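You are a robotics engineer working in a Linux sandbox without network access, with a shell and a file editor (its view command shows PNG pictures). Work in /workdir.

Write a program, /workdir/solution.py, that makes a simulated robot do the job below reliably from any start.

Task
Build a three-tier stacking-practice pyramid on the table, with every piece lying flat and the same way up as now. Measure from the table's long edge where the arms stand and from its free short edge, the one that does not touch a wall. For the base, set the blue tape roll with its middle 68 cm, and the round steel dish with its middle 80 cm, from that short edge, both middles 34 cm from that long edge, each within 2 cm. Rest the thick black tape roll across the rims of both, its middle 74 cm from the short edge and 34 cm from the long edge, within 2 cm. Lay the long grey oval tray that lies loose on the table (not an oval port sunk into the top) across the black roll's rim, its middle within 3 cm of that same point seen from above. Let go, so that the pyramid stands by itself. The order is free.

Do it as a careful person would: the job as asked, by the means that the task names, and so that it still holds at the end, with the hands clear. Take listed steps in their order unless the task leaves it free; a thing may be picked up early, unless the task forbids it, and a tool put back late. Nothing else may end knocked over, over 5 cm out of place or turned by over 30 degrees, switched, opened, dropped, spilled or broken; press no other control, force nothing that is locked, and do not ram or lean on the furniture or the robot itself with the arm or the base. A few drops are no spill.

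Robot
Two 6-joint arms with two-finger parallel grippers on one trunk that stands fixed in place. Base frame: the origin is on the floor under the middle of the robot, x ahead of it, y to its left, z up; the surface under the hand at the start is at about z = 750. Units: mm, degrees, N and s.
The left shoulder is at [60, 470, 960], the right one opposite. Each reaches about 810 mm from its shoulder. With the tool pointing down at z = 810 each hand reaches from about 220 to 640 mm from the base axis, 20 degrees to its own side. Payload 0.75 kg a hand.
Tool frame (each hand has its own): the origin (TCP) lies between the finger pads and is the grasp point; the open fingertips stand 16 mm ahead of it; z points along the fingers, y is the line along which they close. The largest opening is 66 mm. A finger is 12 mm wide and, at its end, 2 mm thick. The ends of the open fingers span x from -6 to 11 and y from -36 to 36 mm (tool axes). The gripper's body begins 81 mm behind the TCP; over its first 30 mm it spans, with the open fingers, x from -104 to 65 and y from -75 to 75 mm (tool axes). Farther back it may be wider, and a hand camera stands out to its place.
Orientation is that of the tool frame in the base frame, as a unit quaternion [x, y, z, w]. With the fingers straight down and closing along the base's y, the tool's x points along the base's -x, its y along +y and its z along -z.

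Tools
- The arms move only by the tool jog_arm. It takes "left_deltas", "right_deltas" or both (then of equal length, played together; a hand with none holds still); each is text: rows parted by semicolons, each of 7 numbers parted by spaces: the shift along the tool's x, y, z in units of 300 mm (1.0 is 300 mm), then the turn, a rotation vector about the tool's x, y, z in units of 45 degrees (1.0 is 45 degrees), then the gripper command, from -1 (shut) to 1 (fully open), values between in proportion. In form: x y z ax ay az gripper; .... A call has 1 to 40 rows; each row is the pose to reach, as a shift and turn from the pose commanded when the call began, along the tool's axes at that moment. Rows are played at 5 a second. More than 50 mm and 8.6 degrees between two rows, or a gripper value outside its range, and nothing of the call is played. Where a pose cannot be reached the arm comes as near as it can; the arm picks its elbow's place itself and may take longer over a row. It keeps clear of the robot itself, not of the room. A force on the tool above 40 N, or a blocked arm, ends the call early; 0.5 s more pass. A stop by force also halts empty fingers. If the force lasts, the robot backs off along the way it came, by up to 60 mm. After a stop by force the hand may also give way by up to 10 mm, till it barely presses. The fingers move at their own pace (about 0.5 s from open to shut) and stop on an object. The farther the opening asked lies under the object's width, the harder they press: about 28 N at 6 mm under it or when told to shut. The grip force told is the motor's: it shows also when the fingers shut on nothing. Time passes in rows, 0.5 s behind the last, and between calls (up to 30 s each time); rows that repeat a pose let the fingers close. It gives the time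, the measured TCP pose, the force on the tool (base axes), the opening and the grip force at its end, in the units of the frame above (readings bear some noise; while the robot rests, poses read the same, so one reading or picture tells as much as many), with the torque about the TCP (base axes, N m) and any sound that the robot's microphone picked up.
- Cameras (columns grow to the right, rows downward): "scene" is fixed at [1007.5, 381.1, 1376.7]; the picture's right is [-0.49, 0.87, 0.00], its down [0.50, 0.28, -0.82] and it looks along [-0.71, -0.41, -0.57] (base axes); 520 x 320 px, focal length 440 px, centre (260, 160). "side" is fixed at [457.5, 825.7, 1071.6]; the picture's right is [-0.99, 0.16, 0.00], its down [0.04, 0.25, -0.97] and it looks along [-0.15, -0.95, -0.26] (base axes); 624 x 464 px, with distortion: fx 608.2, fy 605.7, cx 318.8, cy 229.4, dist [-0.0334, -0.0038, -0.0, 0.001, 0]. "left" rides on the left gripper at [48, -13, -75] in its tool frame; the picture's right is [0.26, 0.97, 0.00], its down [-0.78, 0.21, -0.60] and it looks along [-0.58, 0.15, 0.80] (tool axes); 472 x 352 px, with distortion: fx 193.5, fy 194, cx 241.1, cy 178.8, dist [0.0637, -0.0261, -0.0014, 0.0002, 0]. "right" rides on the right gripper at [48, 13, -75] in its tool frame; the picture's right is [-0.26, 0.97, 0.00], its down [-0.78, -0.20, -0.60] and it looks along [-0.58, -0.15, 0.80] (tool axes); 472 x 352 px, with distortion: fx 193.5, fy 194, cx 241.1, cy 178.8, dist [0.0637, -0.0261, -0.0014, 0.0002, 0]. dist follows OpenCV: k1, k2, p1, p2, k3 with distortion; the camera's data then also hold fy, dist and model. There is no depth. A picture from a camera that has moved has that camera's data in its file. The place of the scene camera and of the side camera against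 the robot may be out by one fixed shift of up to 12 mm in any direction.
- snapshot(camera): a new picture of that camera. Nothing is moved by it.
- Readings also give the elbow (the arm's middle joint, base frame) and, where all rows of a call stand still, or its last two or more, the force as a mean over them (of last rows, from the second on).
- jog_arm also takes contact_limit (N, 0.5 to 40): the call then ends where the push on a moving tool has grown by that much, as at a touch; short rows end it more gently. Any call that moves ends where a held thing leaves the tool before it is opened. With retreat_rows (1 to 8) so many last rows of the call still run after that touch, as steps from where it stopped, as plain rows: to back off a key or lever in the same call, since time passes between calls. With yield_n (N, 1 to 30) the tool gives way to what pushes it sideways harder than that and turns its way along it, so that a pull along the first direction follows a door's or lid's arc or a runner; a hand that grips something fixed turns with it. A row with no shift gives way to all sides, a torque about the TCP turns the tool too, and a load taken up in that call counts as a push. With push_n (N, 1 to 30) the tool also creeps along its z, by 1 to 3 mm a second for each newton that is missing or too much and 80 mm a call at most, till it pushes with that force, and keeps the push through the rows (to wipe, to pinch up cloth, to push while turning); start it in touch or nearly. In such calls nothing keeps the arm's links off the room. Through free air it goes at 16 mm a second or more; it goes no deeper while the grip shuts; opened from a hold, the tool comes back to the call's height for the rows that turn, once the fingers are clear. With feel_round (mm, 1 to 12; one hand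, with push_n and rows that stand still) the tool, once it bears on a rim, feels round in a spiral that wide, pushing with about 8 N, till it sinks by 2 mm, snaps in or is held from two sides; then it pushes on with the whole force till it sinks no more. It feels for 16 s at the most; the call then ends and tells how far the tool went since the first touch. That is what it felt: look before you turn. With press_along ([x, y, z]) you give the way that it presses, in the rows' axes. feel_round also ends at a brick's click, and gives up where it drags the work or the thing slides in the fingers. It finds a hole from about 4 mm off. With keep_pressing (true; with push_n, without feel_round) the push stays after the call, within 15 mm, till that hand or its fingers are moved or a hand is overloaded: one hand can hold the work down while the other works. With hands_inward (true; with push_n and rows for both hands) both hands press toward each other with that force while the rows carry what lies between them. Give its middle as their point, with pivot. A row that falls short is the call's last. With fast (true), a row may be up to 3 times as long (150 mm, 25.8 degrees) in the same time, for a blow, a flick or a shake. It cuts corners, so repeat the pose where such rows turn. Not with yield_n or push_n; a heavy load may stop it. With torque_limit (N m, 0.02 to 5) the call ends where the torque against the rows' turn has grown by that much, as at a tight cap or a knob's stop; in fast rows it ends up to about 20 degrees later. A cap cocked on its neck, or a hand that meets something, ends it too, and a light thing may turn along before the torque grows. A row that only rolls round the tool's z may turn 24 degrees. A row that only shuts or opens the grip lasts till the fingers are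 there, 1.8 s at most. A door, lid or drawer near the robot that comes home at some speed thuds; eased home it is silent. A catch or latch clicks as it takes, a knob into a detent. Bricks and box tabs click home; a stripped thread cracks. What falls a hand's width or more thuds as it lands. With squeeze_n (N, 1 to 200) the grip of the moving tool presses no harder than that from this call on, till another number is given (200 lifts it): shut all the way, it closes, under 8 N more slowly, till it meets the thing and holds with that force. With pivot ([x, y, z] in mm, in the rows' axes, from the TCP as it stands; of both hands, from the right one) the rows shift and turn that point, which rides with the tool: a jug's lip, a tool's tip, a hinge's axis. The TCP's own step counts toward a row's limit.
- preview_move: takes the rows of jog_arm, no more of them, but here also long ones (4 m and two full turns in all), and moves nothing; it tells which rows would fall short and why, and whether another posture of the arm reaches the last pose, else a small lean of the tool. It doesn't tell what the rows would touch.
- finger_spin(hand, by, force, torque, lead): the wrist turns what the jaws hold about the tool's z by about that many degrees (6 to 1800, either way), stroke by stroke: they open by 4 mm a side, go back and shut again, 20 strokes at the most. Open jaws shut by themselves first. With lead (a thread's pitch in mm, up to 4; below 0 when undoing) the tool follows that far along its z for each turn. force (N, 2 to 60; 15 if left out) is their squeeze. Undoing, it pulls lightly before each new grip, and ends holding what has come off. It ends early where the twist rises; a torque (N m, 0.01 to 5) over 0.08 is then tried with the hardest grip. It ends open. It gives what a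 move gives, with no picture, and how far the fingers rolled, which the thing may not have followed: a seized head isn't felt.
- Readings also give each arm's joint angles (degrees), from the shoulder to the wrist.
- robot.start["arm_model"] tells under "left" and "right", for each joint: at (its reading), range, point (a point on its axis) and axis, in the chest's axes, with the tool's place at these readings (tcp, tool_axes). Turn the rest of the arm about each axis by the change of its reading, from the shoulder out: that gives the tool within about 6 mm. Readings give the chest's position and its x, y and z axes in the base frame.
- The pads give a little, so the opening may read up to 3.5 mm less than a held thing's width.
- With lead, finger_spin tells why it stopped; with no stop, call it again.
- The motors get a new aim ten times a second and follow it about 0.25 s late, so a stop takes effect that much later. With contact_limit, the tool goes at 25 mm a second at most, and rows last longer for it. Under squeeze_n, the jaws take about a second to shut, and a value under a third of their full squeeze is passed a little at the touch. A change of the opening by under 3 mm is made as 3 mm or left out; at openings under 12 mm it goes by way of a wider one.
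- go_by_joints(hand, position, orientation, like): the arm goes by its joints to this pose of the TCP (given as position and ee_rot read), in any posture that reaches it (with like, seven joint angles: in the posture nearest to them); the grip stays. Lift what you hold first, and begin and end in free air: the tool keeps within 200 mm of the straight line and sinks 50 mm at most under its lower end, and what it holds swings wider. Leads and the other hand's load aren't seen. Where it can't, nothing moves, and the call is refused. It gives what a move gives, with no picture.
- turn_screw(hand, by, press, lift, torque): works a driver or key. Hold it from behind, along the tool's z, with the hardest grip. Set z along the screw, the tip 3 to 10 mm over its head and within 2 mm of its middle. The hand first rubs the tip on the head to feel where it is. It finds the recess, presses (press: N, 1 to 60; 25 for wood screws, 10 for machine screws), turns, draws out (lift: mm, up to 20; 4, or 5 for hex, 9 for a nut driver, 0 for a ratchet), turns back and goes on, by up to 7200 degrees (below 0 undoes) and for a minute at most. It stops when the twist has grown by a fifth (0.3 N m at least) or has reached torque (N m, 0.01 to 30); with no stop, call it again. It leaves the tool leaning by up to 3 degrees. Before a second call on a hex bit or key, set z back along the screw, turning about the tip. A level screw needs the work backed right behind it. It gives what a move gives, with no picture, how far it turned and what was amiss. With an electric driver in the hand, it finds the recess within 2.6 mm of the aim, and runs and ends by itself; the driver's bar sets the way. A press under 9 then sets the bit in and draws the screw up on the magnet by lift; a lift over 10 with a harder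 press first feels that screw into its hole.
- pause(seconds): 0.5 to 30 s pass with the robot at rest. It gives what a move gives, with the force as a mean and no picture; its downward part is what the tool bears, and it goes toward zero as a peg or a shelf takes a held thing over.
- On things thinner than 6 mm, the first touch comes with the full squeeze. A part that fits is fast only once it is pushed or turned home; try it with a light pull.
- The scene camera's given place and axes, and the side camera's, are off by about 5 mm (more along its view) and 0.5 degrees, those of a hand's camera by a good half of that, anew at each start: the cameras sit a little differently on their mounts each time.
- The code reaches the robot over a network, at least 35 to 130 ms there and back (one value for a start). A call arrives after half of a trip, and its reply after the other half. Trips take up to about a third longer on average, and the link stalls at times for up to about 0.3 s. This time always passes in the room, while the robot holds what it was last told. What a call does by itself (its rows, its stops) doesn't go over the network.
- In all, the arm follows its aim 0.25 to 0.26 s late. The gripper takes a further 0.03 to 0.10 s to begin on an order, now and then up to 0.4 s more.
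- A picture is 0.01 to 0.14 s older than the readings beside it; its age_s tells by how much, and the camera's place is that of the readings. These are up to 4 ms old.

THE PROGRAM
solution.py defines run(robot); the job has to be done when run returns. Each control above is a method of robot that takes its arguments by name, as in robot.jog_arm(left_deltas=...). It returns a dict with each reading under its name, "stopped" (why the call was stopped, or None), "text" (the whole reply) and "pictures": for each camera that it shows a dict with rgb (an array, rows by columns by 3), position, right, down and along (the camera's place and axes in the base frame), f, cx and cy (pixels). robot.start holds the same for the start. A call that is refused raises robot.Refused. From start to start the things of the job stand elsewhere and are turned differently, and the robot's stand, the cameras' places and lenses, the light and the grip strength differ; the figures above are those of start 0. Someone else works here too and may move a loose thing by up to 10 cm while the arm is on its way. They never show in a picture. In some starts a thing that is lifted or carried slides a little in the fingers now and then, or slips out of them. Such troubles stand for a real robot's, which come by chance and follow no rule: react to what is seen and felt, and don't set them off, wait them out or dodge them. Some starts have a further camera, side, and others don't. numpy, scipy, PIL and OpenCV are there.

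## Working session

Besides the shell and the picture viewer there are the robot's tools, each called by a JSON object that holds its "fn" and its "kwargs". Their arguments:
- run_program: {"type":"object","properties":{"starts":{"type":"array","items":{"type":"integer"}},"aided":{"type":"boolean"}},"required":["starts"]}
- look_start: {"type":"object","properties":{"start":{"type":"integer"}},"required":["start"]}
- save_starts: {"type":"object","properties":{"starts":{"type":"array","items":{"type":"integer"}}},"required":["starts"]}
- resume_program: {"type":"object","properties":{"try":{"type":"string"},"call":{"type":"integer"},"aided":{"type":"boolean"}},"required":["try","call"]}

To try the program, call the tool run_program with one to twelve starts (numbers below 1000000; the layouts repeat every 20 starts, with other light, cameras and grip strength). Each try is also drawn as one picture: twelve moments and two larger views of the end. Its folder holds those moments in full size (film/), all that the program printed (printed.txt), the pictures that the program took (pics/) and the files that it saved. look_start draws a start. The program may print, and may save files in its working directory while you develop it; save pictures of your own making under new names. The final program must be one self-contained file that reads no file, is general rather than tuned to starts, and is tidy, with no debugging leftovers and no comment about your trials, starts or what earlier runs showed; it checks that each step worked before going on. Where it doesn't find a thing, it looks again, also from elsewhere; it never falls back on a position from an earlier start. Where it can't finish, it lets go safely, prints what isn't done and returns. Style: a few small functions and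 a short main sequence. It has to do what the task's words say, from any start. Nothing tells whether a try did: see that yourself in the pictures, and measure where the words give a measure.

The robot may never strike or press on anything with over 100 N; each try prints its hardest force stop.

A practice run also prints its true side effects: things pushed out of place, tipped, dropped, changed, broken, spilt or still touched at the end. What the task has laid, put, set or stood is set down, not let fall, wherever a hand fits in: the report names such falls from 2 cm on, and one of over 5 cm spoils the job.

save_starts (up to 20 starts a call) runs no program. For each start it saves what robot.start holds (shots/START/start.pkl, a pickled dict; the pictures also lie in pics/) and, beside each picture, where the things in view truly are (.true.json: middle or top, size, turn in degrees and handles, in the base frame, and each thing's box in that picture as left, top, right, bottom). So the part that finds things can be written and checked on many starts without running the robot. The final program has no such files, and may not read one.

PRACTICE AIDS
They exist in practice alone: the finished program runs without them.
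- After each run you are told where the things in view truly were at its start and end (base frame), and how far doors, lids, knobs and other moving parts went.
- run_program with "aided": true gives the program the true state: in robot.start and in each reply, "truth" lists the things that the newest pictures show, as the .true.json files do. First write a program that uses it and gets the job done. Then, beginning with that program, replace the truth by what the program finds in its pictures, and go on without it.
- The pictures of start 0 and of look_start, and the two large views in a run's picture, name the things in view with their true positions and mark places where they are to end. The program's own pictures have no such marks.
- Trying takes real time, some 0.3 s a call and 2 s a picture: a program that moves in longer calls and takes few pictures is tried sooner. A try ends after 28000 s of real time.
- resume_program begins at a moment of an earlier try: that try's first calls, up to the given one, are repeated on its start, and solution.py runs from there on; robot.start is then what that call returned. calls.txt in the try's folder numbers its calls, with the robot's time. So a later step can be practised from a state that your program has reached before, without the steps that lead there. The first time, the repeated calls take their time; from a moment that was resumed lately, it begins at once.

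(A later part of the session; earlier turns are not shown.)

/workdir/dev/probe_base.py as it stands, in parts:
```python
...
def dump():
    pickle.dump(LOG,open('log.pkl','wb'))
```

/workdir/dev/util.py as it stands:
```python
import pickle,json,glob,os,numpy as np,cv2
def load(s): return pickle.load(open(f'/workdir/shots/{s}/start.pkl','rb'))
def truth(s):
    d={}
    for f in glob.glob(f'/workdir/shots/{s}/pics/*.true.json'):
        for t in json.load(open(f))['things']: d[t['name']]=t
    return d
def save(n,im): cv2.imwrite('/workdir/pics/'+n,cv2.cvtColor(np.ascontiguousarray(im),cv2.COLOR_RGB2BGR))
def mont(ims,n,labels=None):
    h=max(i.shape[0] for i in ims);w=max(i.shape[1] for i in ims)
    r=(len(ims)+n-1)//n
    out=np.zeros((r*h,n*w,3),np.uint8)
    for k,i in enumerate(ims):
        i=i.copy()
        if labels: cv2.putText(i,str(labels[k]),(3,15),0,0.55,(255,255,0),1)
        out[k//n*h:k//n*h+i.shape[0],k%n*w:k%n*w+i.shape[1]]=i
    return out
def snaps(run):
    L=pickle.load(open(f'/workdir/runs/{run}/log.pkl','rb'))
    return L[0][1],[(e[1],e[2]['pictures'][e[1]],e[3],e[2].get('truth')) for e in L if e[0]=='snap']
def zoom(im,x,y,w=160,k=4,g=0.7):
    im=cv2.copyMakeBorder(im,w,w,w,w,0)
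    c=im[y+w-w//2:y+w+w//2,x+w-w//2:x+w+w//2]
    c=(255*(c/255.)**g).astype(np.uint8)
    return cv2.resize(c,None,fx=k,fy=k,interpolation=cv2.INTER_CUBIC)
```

View /workdir/pics/a.png

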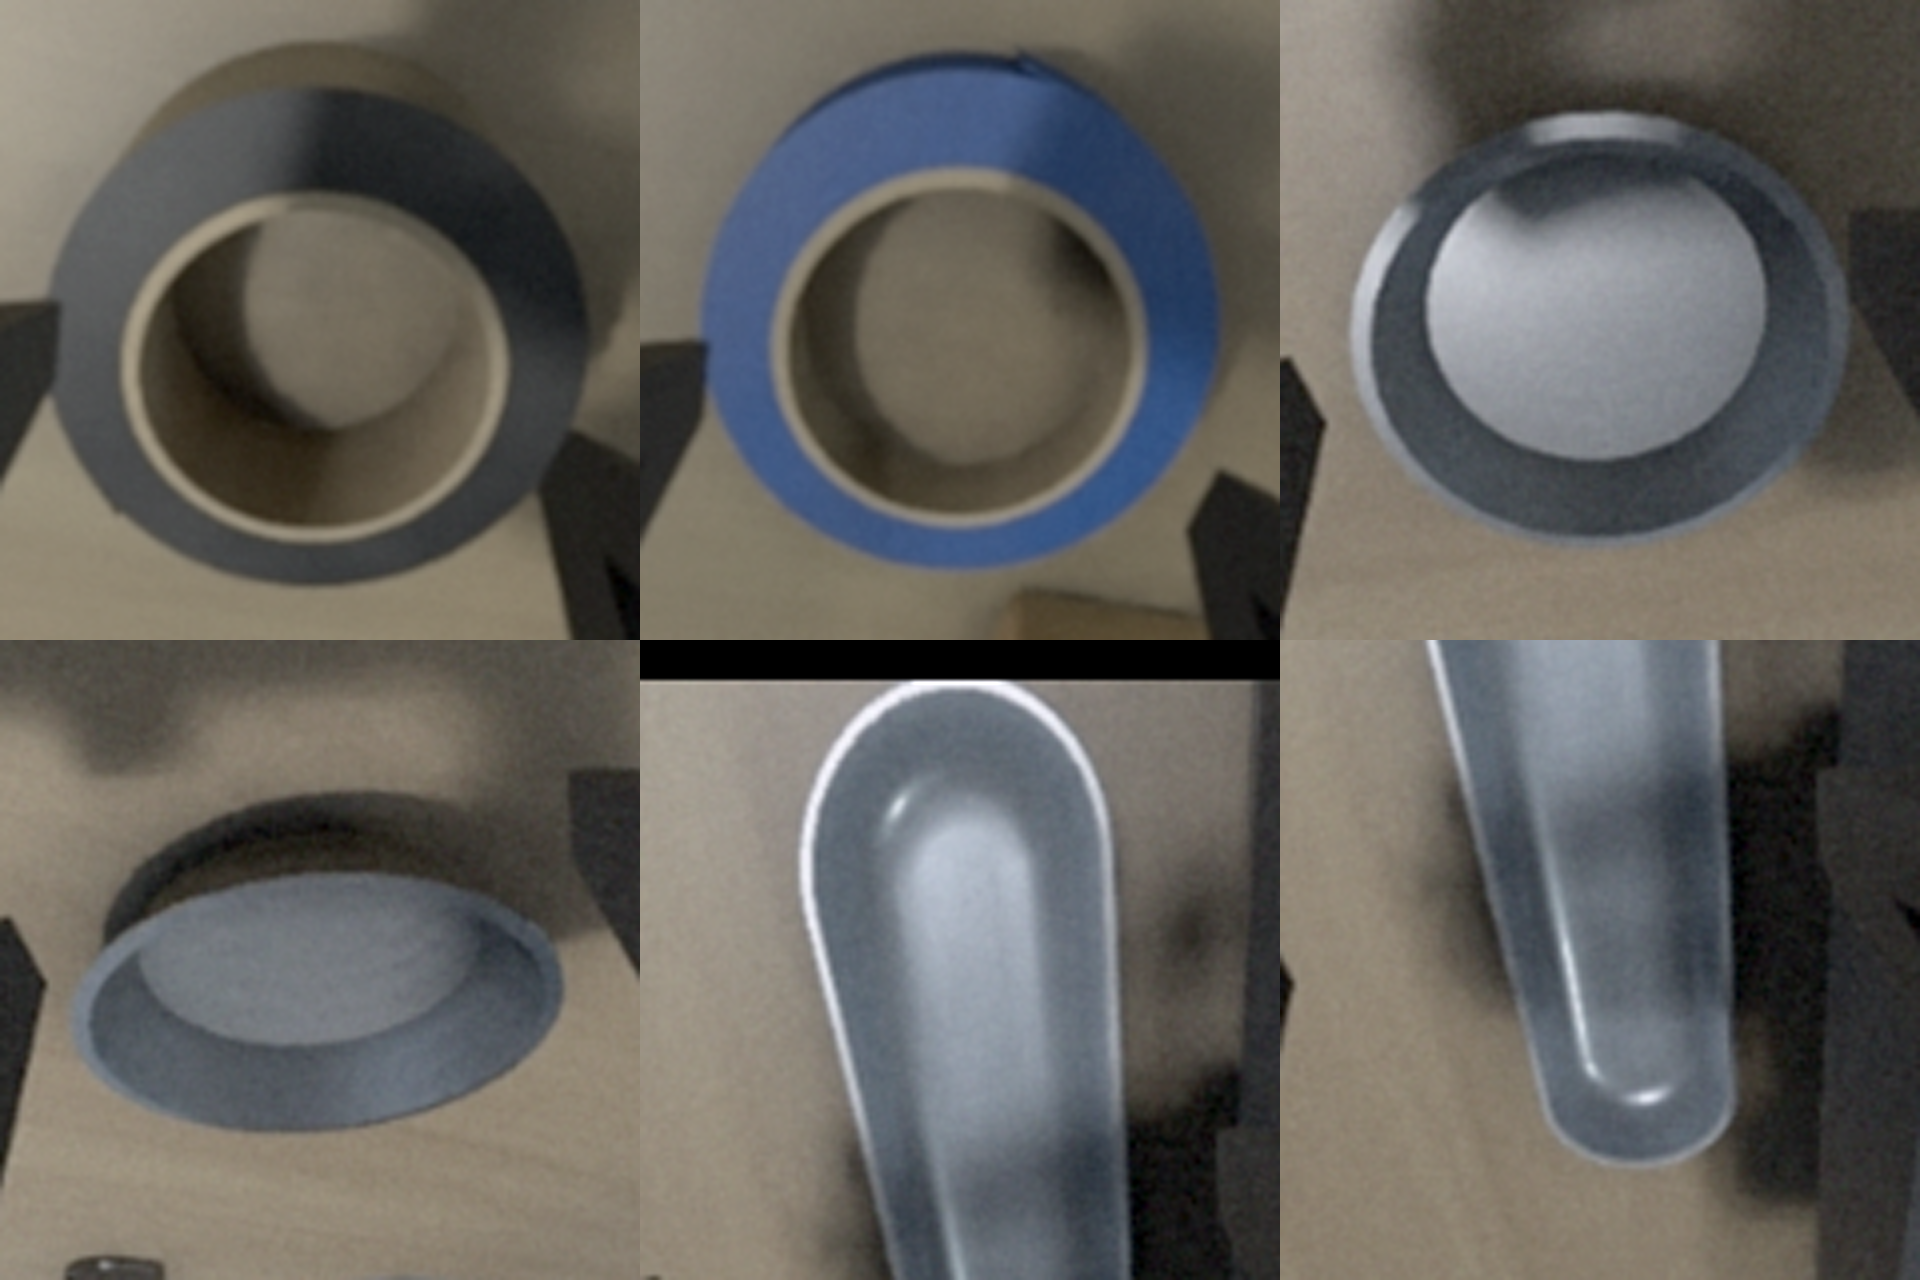

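```bash
cd /workdir/dev; cat > cal.py <<'E'
from util import *
from scipy.spatial.transform import Rotation as Rot
from scipy.ndimage import map_coordinates
from scipy.optimize import least_squares
class Cam:
    def __init__(s,p):
        s.p=np.array(p['position'],float)
        R=np.array([p['right'],p['down'],p['along']]).T
        u,_,v=np.linalg.svd(R);s.R=u@v
        s.f=np.array([p['f'],p.get('fy',p['f'])]);s.c=np.array([p['cx'],p['cy']]);s.d=np.array(p.get('dist',np.zeros(5)))
        s.rgb=p['rgb'];im=cv2.GaussianBlur(s.rgb.astype(np.float32),(0,0),0.7)
        s.warm=np.log(im[...,0]+8)-np.log(im[...,2]+8);s.lum=np.log(im.mean(2)+8)
        s.mask=np.ones(im.shape[:2],np.float32)
    def proj(s,P,R=None,p=None):
        q=(P-(s.p if p is None else p))@(s.R if R is None else R)
        z=np.maximum(q[...,2],1);x=q[...,0]/z;y=q[...,1]/z
        r2=np.minimum(x*x+y*y,2.9);k1,k2,p1,p2,_=s.d
        g=1+k1*r2+k2*r2*r2
        return np.stack([x*g+2*p1*x*y+p2*(r2+2*x*x),y*g+p1*(r2+2*y*y)+2*p2*x*y],-1)*s.f+s.c
def samp(m,uv): return map_coordinates(m,[uv[...,1],uv[...,0]],order=1,cval=0)
def stadium(r,half,z,n=60):
    per=2*np.pi*r+4*half;t=(np.arange(n)+.5)/n*per
    P=[];N=[]
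    for u in t:
        sg=1
        if u>per/2:u-=per/2;sg=-1
        if u<np.pi*r: a=u/r-np.pi/2;nn=np.array([np.cos(a),np.sin(a)]);pp=nn*r+[half,0]
        else: nn=np.array([0,1.]);pp=np.array([half-(u-np.pi*r),r])
        P.append([*(sg*pp),z]);N.append([*(sg*nn),0])
    return np.array(P),np.array(N)
G={'masking tape':[(39.5,0,25,'ridge'),(55,0,25,'edge')],'duct tape':[(39.5,0,48,'ridge'),(57.5,0,48,'edge')],'steel parts dish':[(51,0,24,'edge')],'left cable port cover':[(27,67.5,23,'edge')]}
def fingermask(sn,h):
    st=np.array([cv2.GaussianBlur(p['rgb'],(0,0),1).mean(2) for c,p,_,_ in sn if c==h])
    m=(np.percentile(st,85,axis=0)<45).astype(np.uint8)
    return 1-cv2.dilate(m,np.ones((9,9))).astype(np.float32)
def resp(c,uv,n,kind):
    if kind=='edge': return samp(c.warm,uv+n)-samp(c.warm,uv-n)
    return samp(c.lum,uv)-.5*(samp(c.lum,uv+2*n)+samp(c.lum,uv-2*n))
def pn(c,P,N):
    uv=c.proj(P);T=np.cross([0,0,1],N);t=c.proj(P+T)-uv;n=np.stack([t[:,1],-t[:,0]],1);n/=np.linalg.norm(n,axis=1)[:,None]+1e-9
    n*=np.sign(((c.proj(P+N)-uv)*n).sum(1))[:,None]
    return uv,n
def place(t,g):
    P,N=stadium(*g[:3]);R=Rot.from_euler('z',t['yaw'],degrees=True)
    return R.apply(P)+[*t['centre'][:2],750],R.apply(N)
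def measure(c,T,rad):
    out=[]
    for name,gs in G.items():
        for gi,g in enumerate(gs):
            P,N=place(T[name],g);uv,n=pn(c,P,N)
            s=np.arange(-rad,rad+.01,.25);q=uv[:,None]+s[None,:,None]*n[:,None]
            r=resp(c,q,n[:,None],g[3]);k=r.argmax(1);ok=(samp(c.mask,q).min(1)>.99)&(r.max(1)>.05)&(k>0)&(k<len(s)-1)&(((P-c.p)@c.R)[:,2]>50)
            for i in np.where(ok)[0]: out.append((P[i],N[i],q[i,k[i]],n[i],name,gi))
    return out
def solve(c,T):
    R0,p0=c.R.copy(),c.p.copy()
    pts=[(*place(T[nm],g),g[3]) for nm,gs in G.items() for g in gs]
    best=(-1,None)
    rng=np.random.default_rng(0)
    base=[pn(c,P,N) for P,N,k in pts]
    cen=np.zeros(3)
    for sig,cnt in((3,1500),(1,400),(.4,200)):
        for w in cen+rng.normal(0,sig,(cnt,3)):
            R=Rot.from_rotvec(w,degrees=True).as_matrix()@R0;sc=0
            for (P,N,k),(uv,n) in zip(pts,base):
                u=c.proj(P[::2],R);sc+=(np.clip(resp(c,u,n[::2]*1.5,k),-.2,.25)*(samp(c.mask,u)>.99)).sum()
            if sc>best[0]:best=(sc,w)
        cen=best[1]
    x=np.r_[cen,0,0,0]
    for rad in(6,5,4,3,3,2,2):
        c.R=Rot.from_rotvec(x[:3],degrees=True).as_matrix()@R0;c.p=p0+x[3:]
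        m=measure(c,T,rad)
        if len(m)<20:return None
        P=np.array([a[0] for a in m]);q=np.array([a[2] for a in m]);n=np.array([a[3] for a in m])
        f=lambda x:np.r_[((c.proj(P,Rot.from_rotvec(x[:3],degrees=True).as_matrix()@R0,p0+x[3:])-q)*n).sum(1),x[:3]/5,x[3:]/10]
        r=least_squares(f,x,loss='soft_l1',f_scale=.5);x=r.x
    c.R=Rot.from_rotvec(x[:3],degrees=True).as_matrix()@R0;c.p=p0+x[3:]
    return x,m,r
def draw(c,T):
    im=(255*(c.rgb/255.)**.7).astype(np.uint8)
    for nm,gs in G.items():
        for g in gs:
            for u in c.proj(place(T[nm],g)[0]):
                if 0<=u[0]<im.shape[1]-1 and 0<=u[1]<im.shape[0]-1: im[int(round(u[1])),int(round(u[0]))]=(255,0,0)
    return im
if __name__=='__main__':
  import sys
  np.set_printoptions(suppress=True,precision=1,linewidth=200)
  for run in sys.argv[1:]:
    S,sn=snaps(run);T={t['name']:t for t in S['truth']};M={h:fingermask(sn,h) for h in('left','right')}
    ims=[];res=[]
    for i,(h,p,rd,tr) in enumerate(sn[1:]):
        c=Cam(p);c.mask=M[h];R0,p0=c.R,c.p
        o=solve(c,T);ims.append(draw(c,T))
        if o is None: continue
        x,m,r=o;names={a[4] for a in m}
        Rt=Rot.from_quat(rd[h+'_ee_rot']);tcp=np.array(rd[h+'_position'])
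        dt=Rot.from_rotvec(x[:3],degrees=True).apply(tcp-p0)+c.p-tcp
        sd=np.sqrt(np.diag(np.linalg.inv(r.jac.T@r.jac)))*.5
        print(i,h[0],len(names),len(m),'rms %.2f'%np.median(abs(r.fun)),'w',x[:3],'wtool',Rt.inv().apply(x[:3]),'dcam',x[3:],'dtcp',dt,'sd %.2f'%sd[:3].max())
        res.append((i,h,p,rd,m,x,sd))
    pickle.dump((S,res),open(f'cal_{run}.pkl','wb'))
    save(f'cal_{run}.png',mont([ims[i] for i in (0,1,2,3,6,8,12,13,20,21,22,23,27,29,32,33)],4))
E
time python3 cal.py 003_start0 003_start7
```

```text
0 l 3 240 rms 0.28 w [ 0.2 -4.5 -0.5] wtool [-0.3 -4.5  0.4] dcam [-14.4  -2.2  -4.2] dtcp [-8.5 -2.4 -0.3] sd 0.25
1 l 3 202 rms 0.26 w [-0.1 -3.  -0.3] wtool [ 0.  -3.   0.4] dcam [-7.1 -2.2 -0.5] dtcp [-2.6 -2.5  1.2] sd 0.38
2 l 3 213 rms 0.25 w [ 0.2 -0.4 -0.7] wtool [-0.6 -0.   0.6] dcam [ 6.  -6.   5.6] dtcp [ 6.4 -6.1  5.7] sd 0.22
3 l 3 115 rms 0.27 w [ 1.  -0.7 -1.1] wtool [-0.7  1.   1.1] dcam [ 4.8 -7.4  3.7] dtcp [ 4.9 -6.2  3. ] sd 0.16
5 l 1 28 rms 0.21 w [ 3.6 -3.  -2. ] wtool [-3.3  0.4  3.8] dcam [ -0.2 -28.7   3.2] dtcp [  0.7 -28.    3.8] sd 1.25
6 l 2 136 rms 0.55 w [ 1.8 -2.6 -5.9] wtool [-1.8 -2.7  5.9] dcam [-5.6 -4.9 -0.5] dtcp [-1.  -7.8  2.2] sd 0.48
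7 l 3 136 rms 0.66 w [ 0.9 -3.1 -3. ] wtool [-0.9 -3.   3.1] dcam [-5.8 -5.9 -1.7] dtcp [-1.4 -7.4  1.2] sd 0.24
8 l 4 168 rms 0.53 w [ 0.6 -2.6 -2.7] wtool [-1.6 -0.7  3.3] dcam [-4.1 -4.6  0.5] dtcp [-4.2 -6.   1.8] sd 0.09
9 l 2 120 rms 0.28 w [ 1.4 -1.6 -2.4] wtool [-1.4 -1.6  2.4] dcam [-0.5 -3.6 -1.2] dtcp [ 2.2 -3.7  0.5] sd 0.35
10 l 2 104 rms 0.33 w [ 1.6 -2.  -3. ] wtool [-1.5 -1.9  3.1] dcam [-2.3 -4.1 -2.2] dtcp [ 0.8 -4.8 -0. ] sd 0.51
11 l 4 258 rms 0.49 w [ 0.8 -1.9 -3. ] wtool [-1.9  0.8  2.9] dcam [-0.7 -3.8 -2.5] dtcp [-0.7 -3.4 -2.7] sd 0.08
12 l 4 291 rms 0.46 w [ 1.4 -0.8 -2.3] wtool [0.3 1.7 2.3] dcam [ 2.8 -3.2 -0.1] dtcp [ 2.2 -0.4 -1.5] sd 0.11
13 l 4 330 rms 0.27 w [ 1.8 -1.5 -1.1] wtool [-1.5  1.8  1.1] dcam [-1.1  0.5 -0. ] dtcp [-0.   2.7 -1.2] sd 0.14
14 l 2 129 rms 0.47 w [ 1.2  0.  -1.4] wtool [-1.4  0.   1.2] dcam [10.5  3.2 -8.7] dtcp [10.8  3.9 -8.4] sd 0.58
15 l 1 80 rms 0.54 w [ 1.6 -0.9  0.3] wtool [ 0.  -1.8 -0.3] dcam [-0.2  1.5 -9.5] dtcp [ 0.9  3.8 -8.3] sd 2.41
19 l 1 83 rms 0.27 w [ 3.2 -0.6 -2.3] wtool [-3.3 -0.7  2.3] dcam [-1.4 -0.4 -0.6] dtcp [0.  1.9 0.7] sd 1.15
20 r 3 165 rms 0.50 w [-0.7 -0.7  3. ] wtool [ 0.7 -0.7 -3. ] dcam [15.2  0.5 -7.6] dtcp [16.7  2.1 -6.9] sd 0.19
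21 r 3 123 rms 0.28 w [-2.4 -1.   2.7] wtool [ 3. -1. -2.] dcam [  9.8  20.3 -10.8] dtcp [11.8 18.1 -9.7] sd 0.25
22 r 3 249 rms 0.26 w [-0.2 -0.6  2. ] wtool [ 0.9 -0.1 -1.9] dcam [ 6.3  6.5 -7.1] dtcp [ 6.3  7.2 -6.9] sd 0.20
23 r 2 191 rms 0.24 w [-1.1 -1.7  2.6] wtool [ 1.7  1.1 -2.6] dcam [ 1.1 11.1 -3.7] dtcp [ 1.1 10.1 -4.3] sd 0.32
24 r 3 48 rms 0.40 w [-0.4 -3.8  2.2] wtool [ 2.1 -2.4 -3.1] dcam [-2.9  1.4 -5.8] dtcp [-1.   3.3 -2.2] sd 0.72
26 r 1 50 rms 0.32 w [ 4.9 -3.1 -3.1] wtool [-4.9 -3.1  3.1] dcam [  3.  -12.6 -18.2] dtcp [  6.4  -8.9 -16.4] sd 4.71
27 r 1 42 rms 0.28 w [ 1.7 -5.3 -1. ] wtool [-1.7 -5.3  0.9] dcam [ -1.3  -1.9 -22.1] dtcp [  5.1  -0.7 -17.6] sd 2.11
28 r 2 63 rms 0.21 w [-1.3 -1.5  4.8] wtool [-0.1 -0.1 -5.2] dcam [15.2 11.7 -7.9] dtcp [12.5 15.6 -7.5] sd 2.15
29 r 4 263 rms 0.45 w [-1.6 -2.3  3.9] wtool [ 2.4  1.5 -3.9] dcam [ 2.7  8.9 -0.4] dtcp [ 2.5  7.8 -1.2] sd 0.18
30 r 4 261 rms 0.49 w [-0.6 -1.8  4.1] wtool [ 1.7  0.5 -4.1] dcam [ 2.7 12.  -7.7] dtcp [ 1.4 12.2 -7.8] sd 0.07
31 r 2 85 rms 0.36 w [-0.6 -3.5  2.8] wtool [ 0.6  3.6 -2.8] dcam [-15.9   3.7  -5.9] dtcp [-12.6   0.9  -8.7] sd 0.36
32 r 2 85 rms 0.30 w [-4.5  0.4  3.4] wtool [ 5.4  0.4 -1.6] dcam [12.3 21.3 -3.4] dtcp [12.6 15.7 -2.3] sd 0.54
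33 r 4 283 rms 0.27 w [-1.1 -0.9  2.6] wtool [ 0.9  1.1 -2.6] dcam [ 5.   8.  -7.9] dtcp [ 3.9  7.1 -8.6] sd 0.19
0 l 3 227 rms 0.25 w [-1.4  0.4 -1.7] wtool [1.4 0.4 1.7] dcam [-0.7 -0.6  7.8] dtcp [-0.9 -3.9  7.2] sd 0.19
1 l 3 270 rms 0.25 w [-1.6  0.2 -0.9] wtool [1.3 0.3 1.3] dcam [-1.3 -3.9  6.1] dtcp [-1.5 -6.7  5.7] sd 0.19
2 l 4 241 rms 0.26 w [-2.   0.9 -1.8] wtool [ 1.4 -1.3  2.1] dcam [3.6 1.8 6.2] dtcp [ 1.6 -1.9  6.7] sd 0.15
3 l 4 261 rms 0.29 w [-1.8  0.  -1.5] wtool [ 0.  -1.8  1.5] dcam [3.3 0.4 0.7] dtcp [ 1.9 -2.2  2.2] sd 0.11
4 l 3 115 rms 0.35 w [-1.5 -0.8 -1.6] wtool [ 0.9 -1.6  1.4] dcam [-1.7  3.6  1.4] dtcp [-2.1  0.6  3.3] sd 0.20
5 l 2 62 rms 0.28 w [-2.3  3.4 -0.8] wtool [ 3.9  0.8 -1. ] dcam [16.4  5.4  1.3] dtcp [13.   2.7 -0.5] sd 0.90
6 l 4 249 rms 0.25 w [-1.7  0.1 -1.1] wtool [1.7 0.  1.1] dcam [-5.9 -0.7  4.6] dtcp [-5.7 -3.8  4.2] sd 0.06
7 l 4 250 rms 0.27 w [-1.7 -0.1 -1.1] wtool [ 1.7 -0.   1. ] dcam [-5.9 -0.7  3.9] dtcp [-5.7 -3.9  3.7] sd 0.06
8 l 3 179 rms 0.49 w [-2.  -1.1 -0.8] wtool [ 0.3 -2.2  0.8] dcam [-1.2  2.7 -0.2] dtcp [-0.9  0.1  2.5] sd 0.07
9 l 2 127 rms 0.25 w [-4.2 -0.2 -2. ] wtool [ 4.2 -0.2  2. ] dcam [-1.8 12.9  0.5] dtcp [-1.2  5.7  0.2] sd 0.58
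10 l 1 90 rms 0.27 w [-2.  -0.1  0.2] wtool [ 2.  -0.1 -0.2] dcam [-2.3  0.2  1.4] dtcp [-2.2 -2.2  1.1] sd 2.10
11 l 4 147 rms 0.48 w [-1.9 -0.7 -1.4] wtool [-0.8 -1.9  1.4] dcam [ 0.9  1.9 -0.2] dtcp [ 0.7 -0.9  1.6] sd 0.07
12 l 3 229 rms 0.46 w [-2.3 -0.5 -1.4] wtool [-1.8 -1.4  1.5] dcam [ 2.6  0.3 -1.5] dtcp [ 2.1 -2.1  0.1] sd 0.15
13 l 4 324 rms 0.25 w [-1.6 -1.3 -1.4] wtool [-1.3 -1.7  1.4] dcam [ 2.4  4.5 -3. ] dtcp [ 2.9  2.  -1.2] sd 0.12
14 l 2 100 rms 0.41 w [13.1 -2.9 -5.6] wtool [-13.8  -2.8   3.6] dcam [  3.3 -96.1  66.3] dtcp [  9.1 -81.9  72.5] sd 0.58
20 r 4 244 rms 0.48 w [ 2.6  4.6 -2.3] wtool [-2.6  4.6  2.3] dcam [12.9 -3.  14.1] dtcp [ 6.3 -1.5  9.9] sd 0.14
21 r 3 131 rms 0.30 w [ 1.5  5.2 -1.8] wtool [-1.9  5.2  1.4] dcam [18.8 -2.3 19.2] dtcp [10.5 -0.8 16.6] sd 0.46
22 r 4 281 rms 0.27 w [ 2.8  4.2 -1.7] wtool [-5.3 -0.2  0.8] dcam [  9.3 -12.   11. ] dtcp [ 4.  -8.9 10.3] sd 0.15
23 r 4 188 rms 0.26 w [ 3.5  3.4 -3.3] wtool [-3.3 -3.5  3.4] dcam [ -2.3 -12.8   4.2] dtcp [-3.7 -9.1  6.6] sd 0.20
24 r 3 120 rms 0.54 w [ 4.9  7.2 -2.7] wtool [-7.3  1.6  5.2] dcam [ 16.  -18.   10.7] dtcp [ 10.6 -15.6   7.3] sd 0.21
25 r 2 119 rms 0.24 w [ 3.9  2.3 -5. ] wtool [-1.9 -1.1  6.4] dcam [-8.3 -3.4  4.1] dtcp [-6.6 -5.7  4.3] sd 0.23
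26 r 1 56 rms 0.23 w [ 3.5  0.8 -1.8] wtool [-3.4  0.8  1.9] dcam [  3.4  -5.4 -10.7] dtcp [  2.   -2.4 -12.1] sd 2.87
27 r 1 47 rms 0.25 w [ 3.6  0.8 -1.9] wtool [-3.6  0.8  1.9] dcam [ 4.9 -6.4 -5.3] dtcp [ 3.4 -3.2 -6.7] sd 3.06
28 r 1 45 rms 0.22 w [ 3.9  2.  -3.8] wtool [-2.4 -1.4  5.1] dcam [ 9.7 -0.1 -1.2] dtcp [10.8 -0.8 -0.5] sd 2.23
29 r 4 292 rms 0.26 w [ 3.7  2.7 -4.7] wtool [-2.7 -3.6  4.7] dcam [-4.8 -6.5 -0.8] dtcp [-4.3 -3.   1.6] sd 0.07
30 r 4 285 rms 0.32 w [ 3.1  2.4 -5.4] wtool [-2.3 -3.   5.5] dcam [-5.6 -5.8  0.5] dtcp [-3.9 -3.3  2.6] sd 0.05
31 r 3 117 rms 0.35 w [ 3.   4.5 -4.6] wtool [ 1.3 -5.3  4.6] dcam [  7. -11.   2.] dtcp [ 4.  -3.8  7. ] sd 0.26
32 r 3 129 rms 0.46 w [-0.   3.9 -3.6] wtool [-1.3  4.   3.3] dcam [11.9 12.4 13.9] dtcp [ 5.  11.4 12.9] sd 0.23
33 r 4 290 rms 0.27 w [ 3.2  1.7 -3.7] wtool [-1.7 -3.2  3.7] dcam [-10.2   2.2   2.2] dtcp [-9.2  5.4  4.6] sd 0.13
real	0m51.444s
user	0m51.395s
sys	0m0.171s
```

View /workdir/pics/cal_003_start7.png

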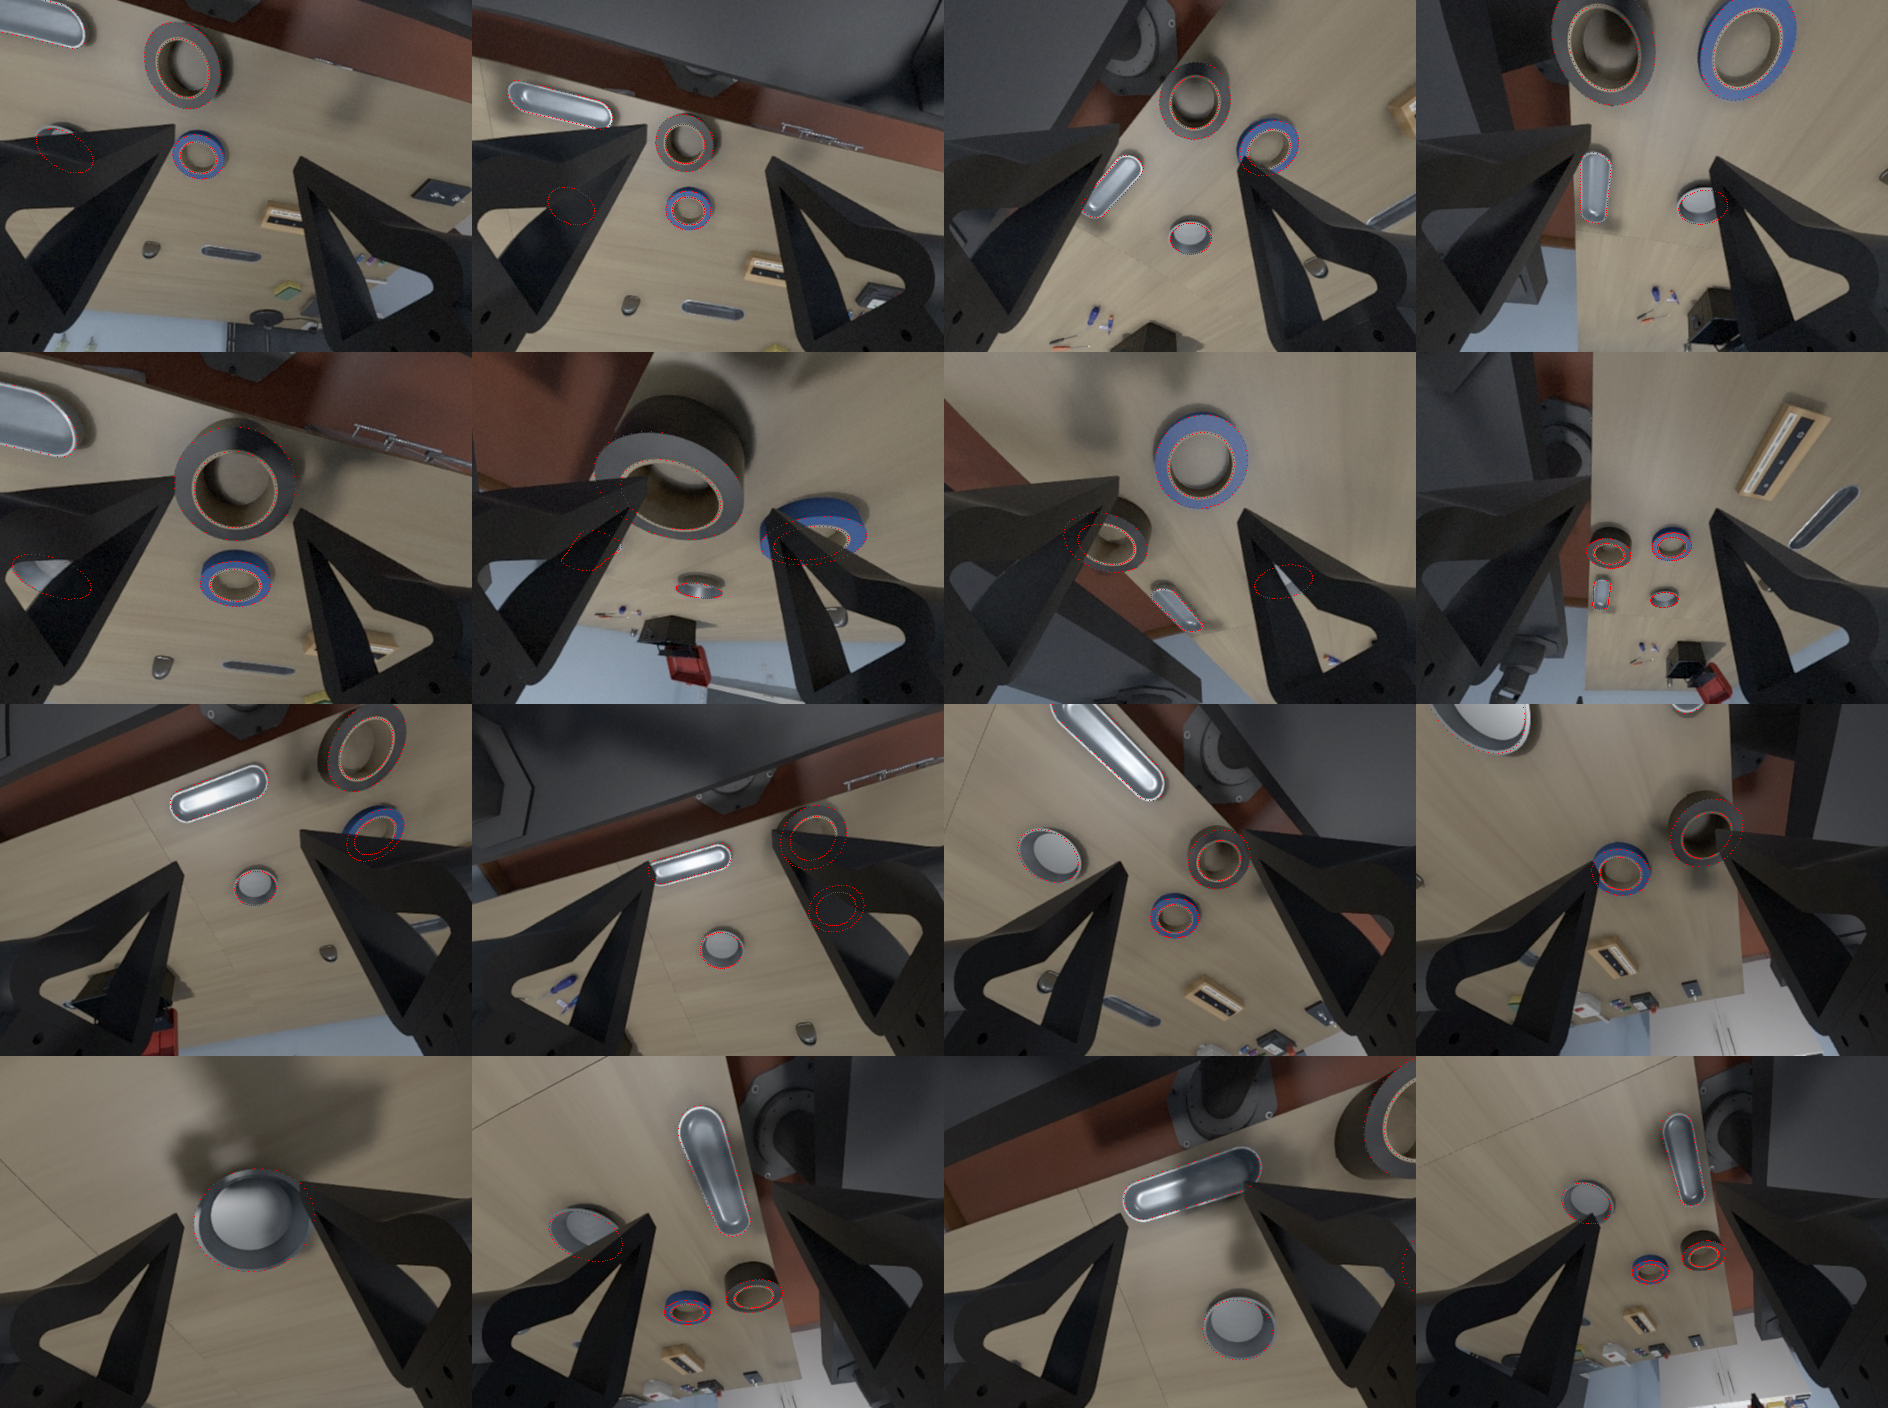

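```bash
cd /workdir/dev; python3 cal.py 003_start15 > /dev/null; cat > geo.py <<'E'
from cal import *
from scipy.sparse import lil_matrix
np.set_printoptions(suppress=True,precision=2,linewidth=200)
D=[]
for run in('003_start0','003_start7','003_start15'):
    S,res=pickle.load(open(f'cal_{run}.pkl','rb'))
    for i,h,p,rd,m,x,sd in res:
        if sd[:3].max()<.3 and abs(x[3:]).max()<30: D.append((Cam(p),m,x))
keys=sorted({(a[4],a[5]) for c,m,x in D for a in m})
print(len(D),keys)
A=[(np.array([a[0] for a in m]),np.array([a[1] for a in m]),np.array([a[2] for a in m]),np.array([a[3] for a in m]),np.array([keys.index((a[4],a[5])) for a in m])) for c,m,x in D]
K=len(keys)
def f(v):
    out=[]
    for j,((c,m,_),(P,N,q,n,k)) in enumerate(zip(D,A)):
        x=v[3*K+6*j:][:6]
        Q=P+N*v[k][:,None]+np.array([0,0,1])*v[K+k][:,None]
        out.append(((c.proj(Q,Rot.from_rotvec(x[:3],degrees=True).as_matrix()@c.R,c.p+x[3:])-q)*n).sum(1)+v[2*K+k])
    return np.concatenate(out+[v[K:2*K]*.5])
v=np.r_[np.zeros(3*K),np.concatenate([x for c,m,x in D])]
sp=lil_matrix((len(f(v)),len(v)));o=0
for j,a in enumerate(A):
    sp[o:o+len(a[0]),:3*K]=1;sp[o:o+len(a[0]),3*K+6*j:3*K+6*j+6]=1;o+=len(a[0])
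sp[o:,:3*K]=1
r=least_squares(f,v,jac_sparsity=sp,loss='soft_l1',f_scale=.3,x_scale='jac')
for i,k in enumerate(keys): print(k,G[k[0]][k[1]],'dr %.2f dz %.2f dpx %.2f'%(r.x[i],r.x[K+i],r.x[2*K+i]))
print(np.median(abs(r.fun)))
E
time python3 geo.py
```

```text
46 [('duct tape', 0), ('duct tape', 1), ('left cable port cover', 0), ('masking tape', 0), ('masking tape', 1), ('steel parts dish', 0)]
('duct tape', 0) (39.5, 0, 48, 'ridge') dr -0.12 dz 1.19 dpx -0.05
('duct tape', 1) (57.5, 0, 48, 'edge') dr -0.58 dz -0.57 dpx 0.17
('left cable port cover', 0) (27, 67.5, 23, 'edge') dr 0.45 dz -1.17 dpx 0.11
('masking tape', 0) (39.5, 0, 25, 'ridge') dr -0.42 dz 1.03 dpx 0.16
('masking tape', 1) (55, 0, 25, 'edge') dr 0.64 dz 0.83 dpx 0.08
('steel parts dish', 0) (51, 0, 24, 'edge') dr 0.81 dz -1.27 dpx 0.68
0.2756819634185025
real	0m4.859s
user	0m4.808s
sys	0m0.193s
```

```bash
cd /workdir/dev; cat > kin.py <<'E'
from cal import *
np.set_printoptions(suppress=True,precision=2,linewidth=220)
J=[0,1,3,4,5,6]
def axes(S,h,q):
    m=S['arm_model'][h];R=Rot.identity();t=np.zeros(3);A=[];P=[]
    for j in J:
        a=R.apply(m['axis'][j]);p=R.apply(m['point'][j])+t;A.append(a);P.append(p+S['chest position'])
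        r=Rot.from_rotvec(a*(q[j]-m['at'][j]),degrees=True);R=r*R;t=r.apply(t-p)+p
    return np.array(A),np.array(P),R.apply(m['tcp'])+t+S['chest position']
def grav(A,P,tcp):
    pts=[(P[1]+P[2])/2,(P[2]+P[4])/2,(P[4]+tcp)/2];ms=[.8,.8,1.0];first=[1,2,4]
    return np.array([sum(np.dot(A[j],np.cross(c-P[j],[0,0,-9.8*m]))/1000 for c,m,f in zip(pts,ms,first) if j<=f) for j in range(6)])
def getdata(runs):
  D={}
  for run in runs:
    S,res=pickle.load(open(f'cal_{run}.pkl','rb'))
    L=pickle.load(open(f'/workdir/runs/{run}/log.pkl','rb'))
    prev={}
    last={h:np.array(S[h+'_joint angles']) for h in('left','right')}
    for e in L:
        if e[0]=='move':
            q=np.array(e[4][e[1]+'_joint angles']);prev[e[4]['time']]=(q-last[e[1]])[J];last[e[1]]=q
    for i,h,p,rd,m,x,sd in res:
        if sd[:3].max()<.6 and abs(x[3:]).max()<30:
            A,P,tcp=axes(S,h,rd[h+'_joint angles'])
            D.setdefault((run,h),[]).append(dict(i=i,c=Cam(p),X=np.array([a[0] for a in m]),N=np.array([a[1] for a in m]),q=np.array([a[2] for a in m]),n=np.array([a[3] for a in m]),k=[(a[4],a[5]) for a in m],A=A,P=P,tcp=tcp,g=grav(A,P,tcp),dq=prev[rd['time']],rd=rd,x=x,fk=tcp-rd[h+'_position'],Rt=Rot.from_quat(rd[h+'_ee_rot'])))
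  return D
DR={('duct tape',0):(-.1,.8),('duct tape',1):(-.3,-.3),('left cable port cover',0):(.5,-.7),('masking tape',0):(-.1,.8),('masking tape',1):(.7,.5),('steel parts dish',0):(1.6,-.7)}
def pose(d,dq,cm):
    R=Rot.identity();p=d['c'].p.copy();Rc=Rot.from_matrix(d['c'].R)
    p=p+d['Rt'].apply(cm[3:]);Rc=Rot.from_rotvec(d['Rt'].apply(cm[:3]),degrees=True)*Rc
    for j in range(5,-1,-1):
        r=Rot.from_rotvec(d['A'][j]*dq[j],degrees=True);p=r.apply(p-d['P'][j])+d['P'][j];Rc=r*Rc
    return Rc.as_matrix(),p
if __name__=='__main__':
  D=getdata(('003_start0','003_start7','003_start15'))
  for key,ds in D.items():
    for d in ds:
        dr=np.array([DR[k] for k in d['k']]);d['X']=d['X']+d['N']*dr[:,:1]+np.array([0,0,1])*dr[:,1:]
    print(key,len(ds),'fk err',np.abs([d['fk'] for d in ds]).max(0))
    for mode in('off','off+g','off+g+b','off+g+base'):
        def f(v,prior=True):
            out=[]
            for d in ds:
                dq=v[:6].copy()
                if 'g' in mode: dq+=v[12:18]*d['g']
                if '+b' in mode and 'base' not in mode: dq+=v[18:24]*np.tanh(d['dq']/2)
                R,p=pose(d,dq,v[6:12])
                if 'base' in mode:
                    r=Rot.from_rotvec(v[21:24],degrees=True);p=r.apply(p-d['P'][0])+d['P'][0]+v[18:21];R=r.as_matrix()@R
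                out.append(((d['c'].proj(d['X'],R,p)-d['q'])*d['n']).sum(1))
            return np.concatenate(out+[v[:6]/3,v[6:9]/.3,v[9:12]/3,v[12:18],v[18:24]/3]) if prior else out
        r=least_squares(f,np.zeros(24),loss='soft_l1',f_scale=.5)
        print('  ',mode,'med %.2f'%np.median(abs(r.fun)),'dq',r.x[:6],'cam',r.x[6:12],'g',r.x[12:18],'b',r.x[18:])
E
time python3 kin.py
```

```text
('003_start0', 'left') 13 fk err [0.82 0.26 0.6 ]
   off med 0.47 dq [ 1.21 -0.46  0.35 -2.38 -1.   -0.13] cam [-0.2   0.01  0.05 -0.98 -2.86  1.09] g [0. 0. 0. 0. 0. 0.] b [0. 0. 0. 0. 0. 0.]
   off+g med 0.48 dq [ 1.21  0.34  0.36 -2.37 -1.04 -0.15] cam [-0.17 -0.04  0.02 -0.73 -2.67 -0.8 ] g [-0.   -0.06 -0.04  0.17 -0.81  0.  ] b [0. 0. 0. 0. 0. 0.]
   off+g+b med 0.44 dq [ 1.26  0.39  0.14 -2.42 -0.97 -0.11] cam [-0.1  -0.09  0.02 -0.48 -2.28 -1.29] g [ 0.   -0.06 -0.01  0.23 -0.09  0.  ] b [ 0.03  0.07 -0.05  0.    0.    0.02]
   off+g+base med 0.37 dq [ 0.33  0.28 -0.43 -2.52 -0.66 -0.56] cam [-0.17 -0.01  0.02 -0.9  -1.77 -3.67] g [ 0.   -0.   -0.05 -0.18 -0.35 -0.  ] b [-5.33 -1.97 -2.93 -0.03  0.17 -0.33]
('003_start0', 'right') 9 fk err [0.46 0.39 0.63]
   off med 0.40 dq [ 0.78  0.19 -0.23 -1.83 -0.44 -2.14] cam [ 0.15 -0.07 -0.01 -7.57  0.86  6.44] g [0. 0. 0. 0. 0. 0.] b [0. 0. 0. 0. 0. 0.]
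   off+g med 0.38 dq [ 0.76  0.53 -0.29 -1.85 -0.67 -2.18] cam [ 0.12 -0.13 -0.01 -7.4   0.61  4.16] g [ 0.   -0.02  0.04 -0.82 -0.79  0.  ] b [0. 0. 0. 0. 0. 0.]
   off+g+b med 0.33 dq [ 0.61  0.59 -0.78 -1.71 -0.44 -2.34] cam [ 0.14 -0.14 -0.01 -7.99  0.82  5.15] g [-0.   -0.03  0.14 -0.23 -1.28 -0.  ] b [ 0.03 -0.04 -0.04  0.02 -0.11 -0.15]
   off+g+base med 0.37 dq [ 0.32  0.35 -0.51 -1.95 -0.37 -2.26] cam [ 0.13 -0.23 -0.01 -6.58  0.52  4.85] g [ 0.   -0.01  0.03 -0.53 -0.7   0.  ] b [-0.81  1.59  0.17 -0.09  0.35  0.32]
('003_start7', 'left') 12 fk err [0.43 0.58 0.64]
   off med 0.41 dq [ 0.16 -0.27  0.35  0.75 -1.5  -1.42] cam [-0.05 -0.24 -0.    4.06  0.99 -2.34] g [0. 0. 0. 0. 0. 0.] b [0. 0. 0. 0. 0. 0.]
   off+g med 0.38 dq [ 0.16 -0.95  0.18  0.76 -1.75 -1.47] cam [-0.11 -0.18 -0.02  3.71  0.66 -1.73] g [-0.    0.05  0.14  0.27 -0.12  0.  ] b [0. 0. 0. 0. 0. 0.]
   off+g+b med 0.35 dq [ 0.22 -1.21  0.34  0.7  -1.7  -1.36] cam [-0.03 -0.19 -0.01  3.32  0.72 -0.66] g [-0.    0.06  0.12  1.11  0.49 -0.  ] b [0.09 0.05 0.02 0.13 0.06 0.08]
   off+g+base med 0.31 dq [-0.08  1.5  -0.79  0.66 -1.66 -1.68] cam [-0.07 -0.03 -0.    2.39  1.83 -5.36] g [-0.   -0.05  0.06  0.13 -0.36 -0.  ] b [-6.4   1.45 -0.55 -0.48 -0.31  0.08]
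('003_start7', 'right') 11 fk err [0.79 0.43 0.34]
   off med 0.48 dq [-1.22 -0.29  0.08  3.62  0.23  2.2 ] cam [-0.17 -0.47 -0.03  3.78  1.62 -3.55] g [0. 0. 0. 0. 0. 0.] b [0. 0. 0. 0. 0. 0.]
   off+g med 0.46 dq [-1.22 -0.75  0.45  3.61  0.16  2.17] cam [-0.2  -0.37 -0.01  3.26  1.48 -2.96] g [-0.    0.04 -0.05  0.28  0.05  0.  ] b [0. 0. 0. 0. 0. 0.]
   off+g+b med 0.43 dq [-1.34 -0.03 -0.79  3.89 -0.17  1.93] cam [-0.15 -0.57  0.01  4.03  1.73 -5.65] g [ 0.   -0.01  0.3   1.91 -1.35  0.  ] b [-0.02  0.11  0.09  0.25 -0.04 -0.09]
   off+g+base med 0.37 dq [-0.53 -1.75  0.92  3.65  0.27  2.16] cam [-0.02 -0.35 -0.01  3.27  2.59 -9.19] g [ 0.    0.04 -0.15 -0.85 -0.71  0.  ] b [ 3.02 -3.01 -8.13  0.06  1.13 -0.53]
('003_start15', 'left') 7 fk err [0.47 0.46 0.33]
   off med 0.58 dq [-2.3  -0.99  0.26  6.37  1.02  5.42] cam [ 0.14 -0.59 -0.1   6.58  4.58  2.88] g [0. 0. 0. 0. 0. 0.] b [0. 0. 0. 0. 0. 0.]
   off+g med 0.55 dq [-2.43 -2.07  1.82  6.66  0.64  5.02] cam [ 0.01 -0.07 -0.1   5.18  4.71  3.27] g [-0.    0.08 -0.28  2.76  0.02  0.  ] b [0. 0. 0. 0. 0. 0.]
   off+g+b med 0.45 dq [-1.82 -0.11  2.85  6.12  0.76  5.38] cam [ 0.76 -0.5  -0.04  5.79  9.74 -3.82] g [-0.   -0.   -0.72  0.34 -3.72 -0.  ] b [ 0.08 -0.17 -0.4   0.05 -0.63  0.23]
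   off+g+base med 0.47 dq [-0.46  0.05  2.34  6.01 -0.07  6.17] cam [ 0.6   0.48 -0.04  0.01  5.95  6.23] g [ 0.    0.1  -0.42  0.63  0.39 -0.  ] b [ 6.97  8.75  6.93 -1.57 -0.83  0.46]
('003_start15', 'right') 8 fk err [0.34 0.24 0.43]
   off med 0.44 dq [ 0.59  0.53  0.33 -1.47 -0.86  4.91] cam [ 0.19  0.47  0.03 -3.61  3.05 -3.82] g [0. 0. 0. 0. 0. 0.] b [0. 0. 0. 0. 0. 0.]
   off+g med 0.42 dq [ 0.73 -0.62  1.04 -1.63 -0.72  5.1 ] cam [ 0.02  0.6   0.03 -4.72  2.22 -0.64] g [ 0.    0.08 -0.13 -0.24  0.68  0.  ] b [0. 0. 0. 0. 0. 0.]
   off+g+b med 0.43 dq [ 0.97 -0.26  2.72 -1.99 -0.3   5.48] cam [ 0.16  0.16  0.01 -2.92  2.8  -1.07] g [ 0.    0.11 -0.71 -3.63  1.16 -0.  ] b [-0.05 -0.22 -0.14 -0.19 -0.09  0.18]
   off+g+base med 0.40 dq [ 0.29 -1.73  1.18 -1.47 -0.78  4.88] cam [ 0.14  0.34  0.03 -3.91  2.82  1.4 ] g [ 0.    0.08 -0.15  0.06  0.88  0.  ] b [-0.72 -0.54  3.72 -1.08  0.75  0.29]
real	0m16.951s
user	0m32.790s
sys	0m0.244s
```

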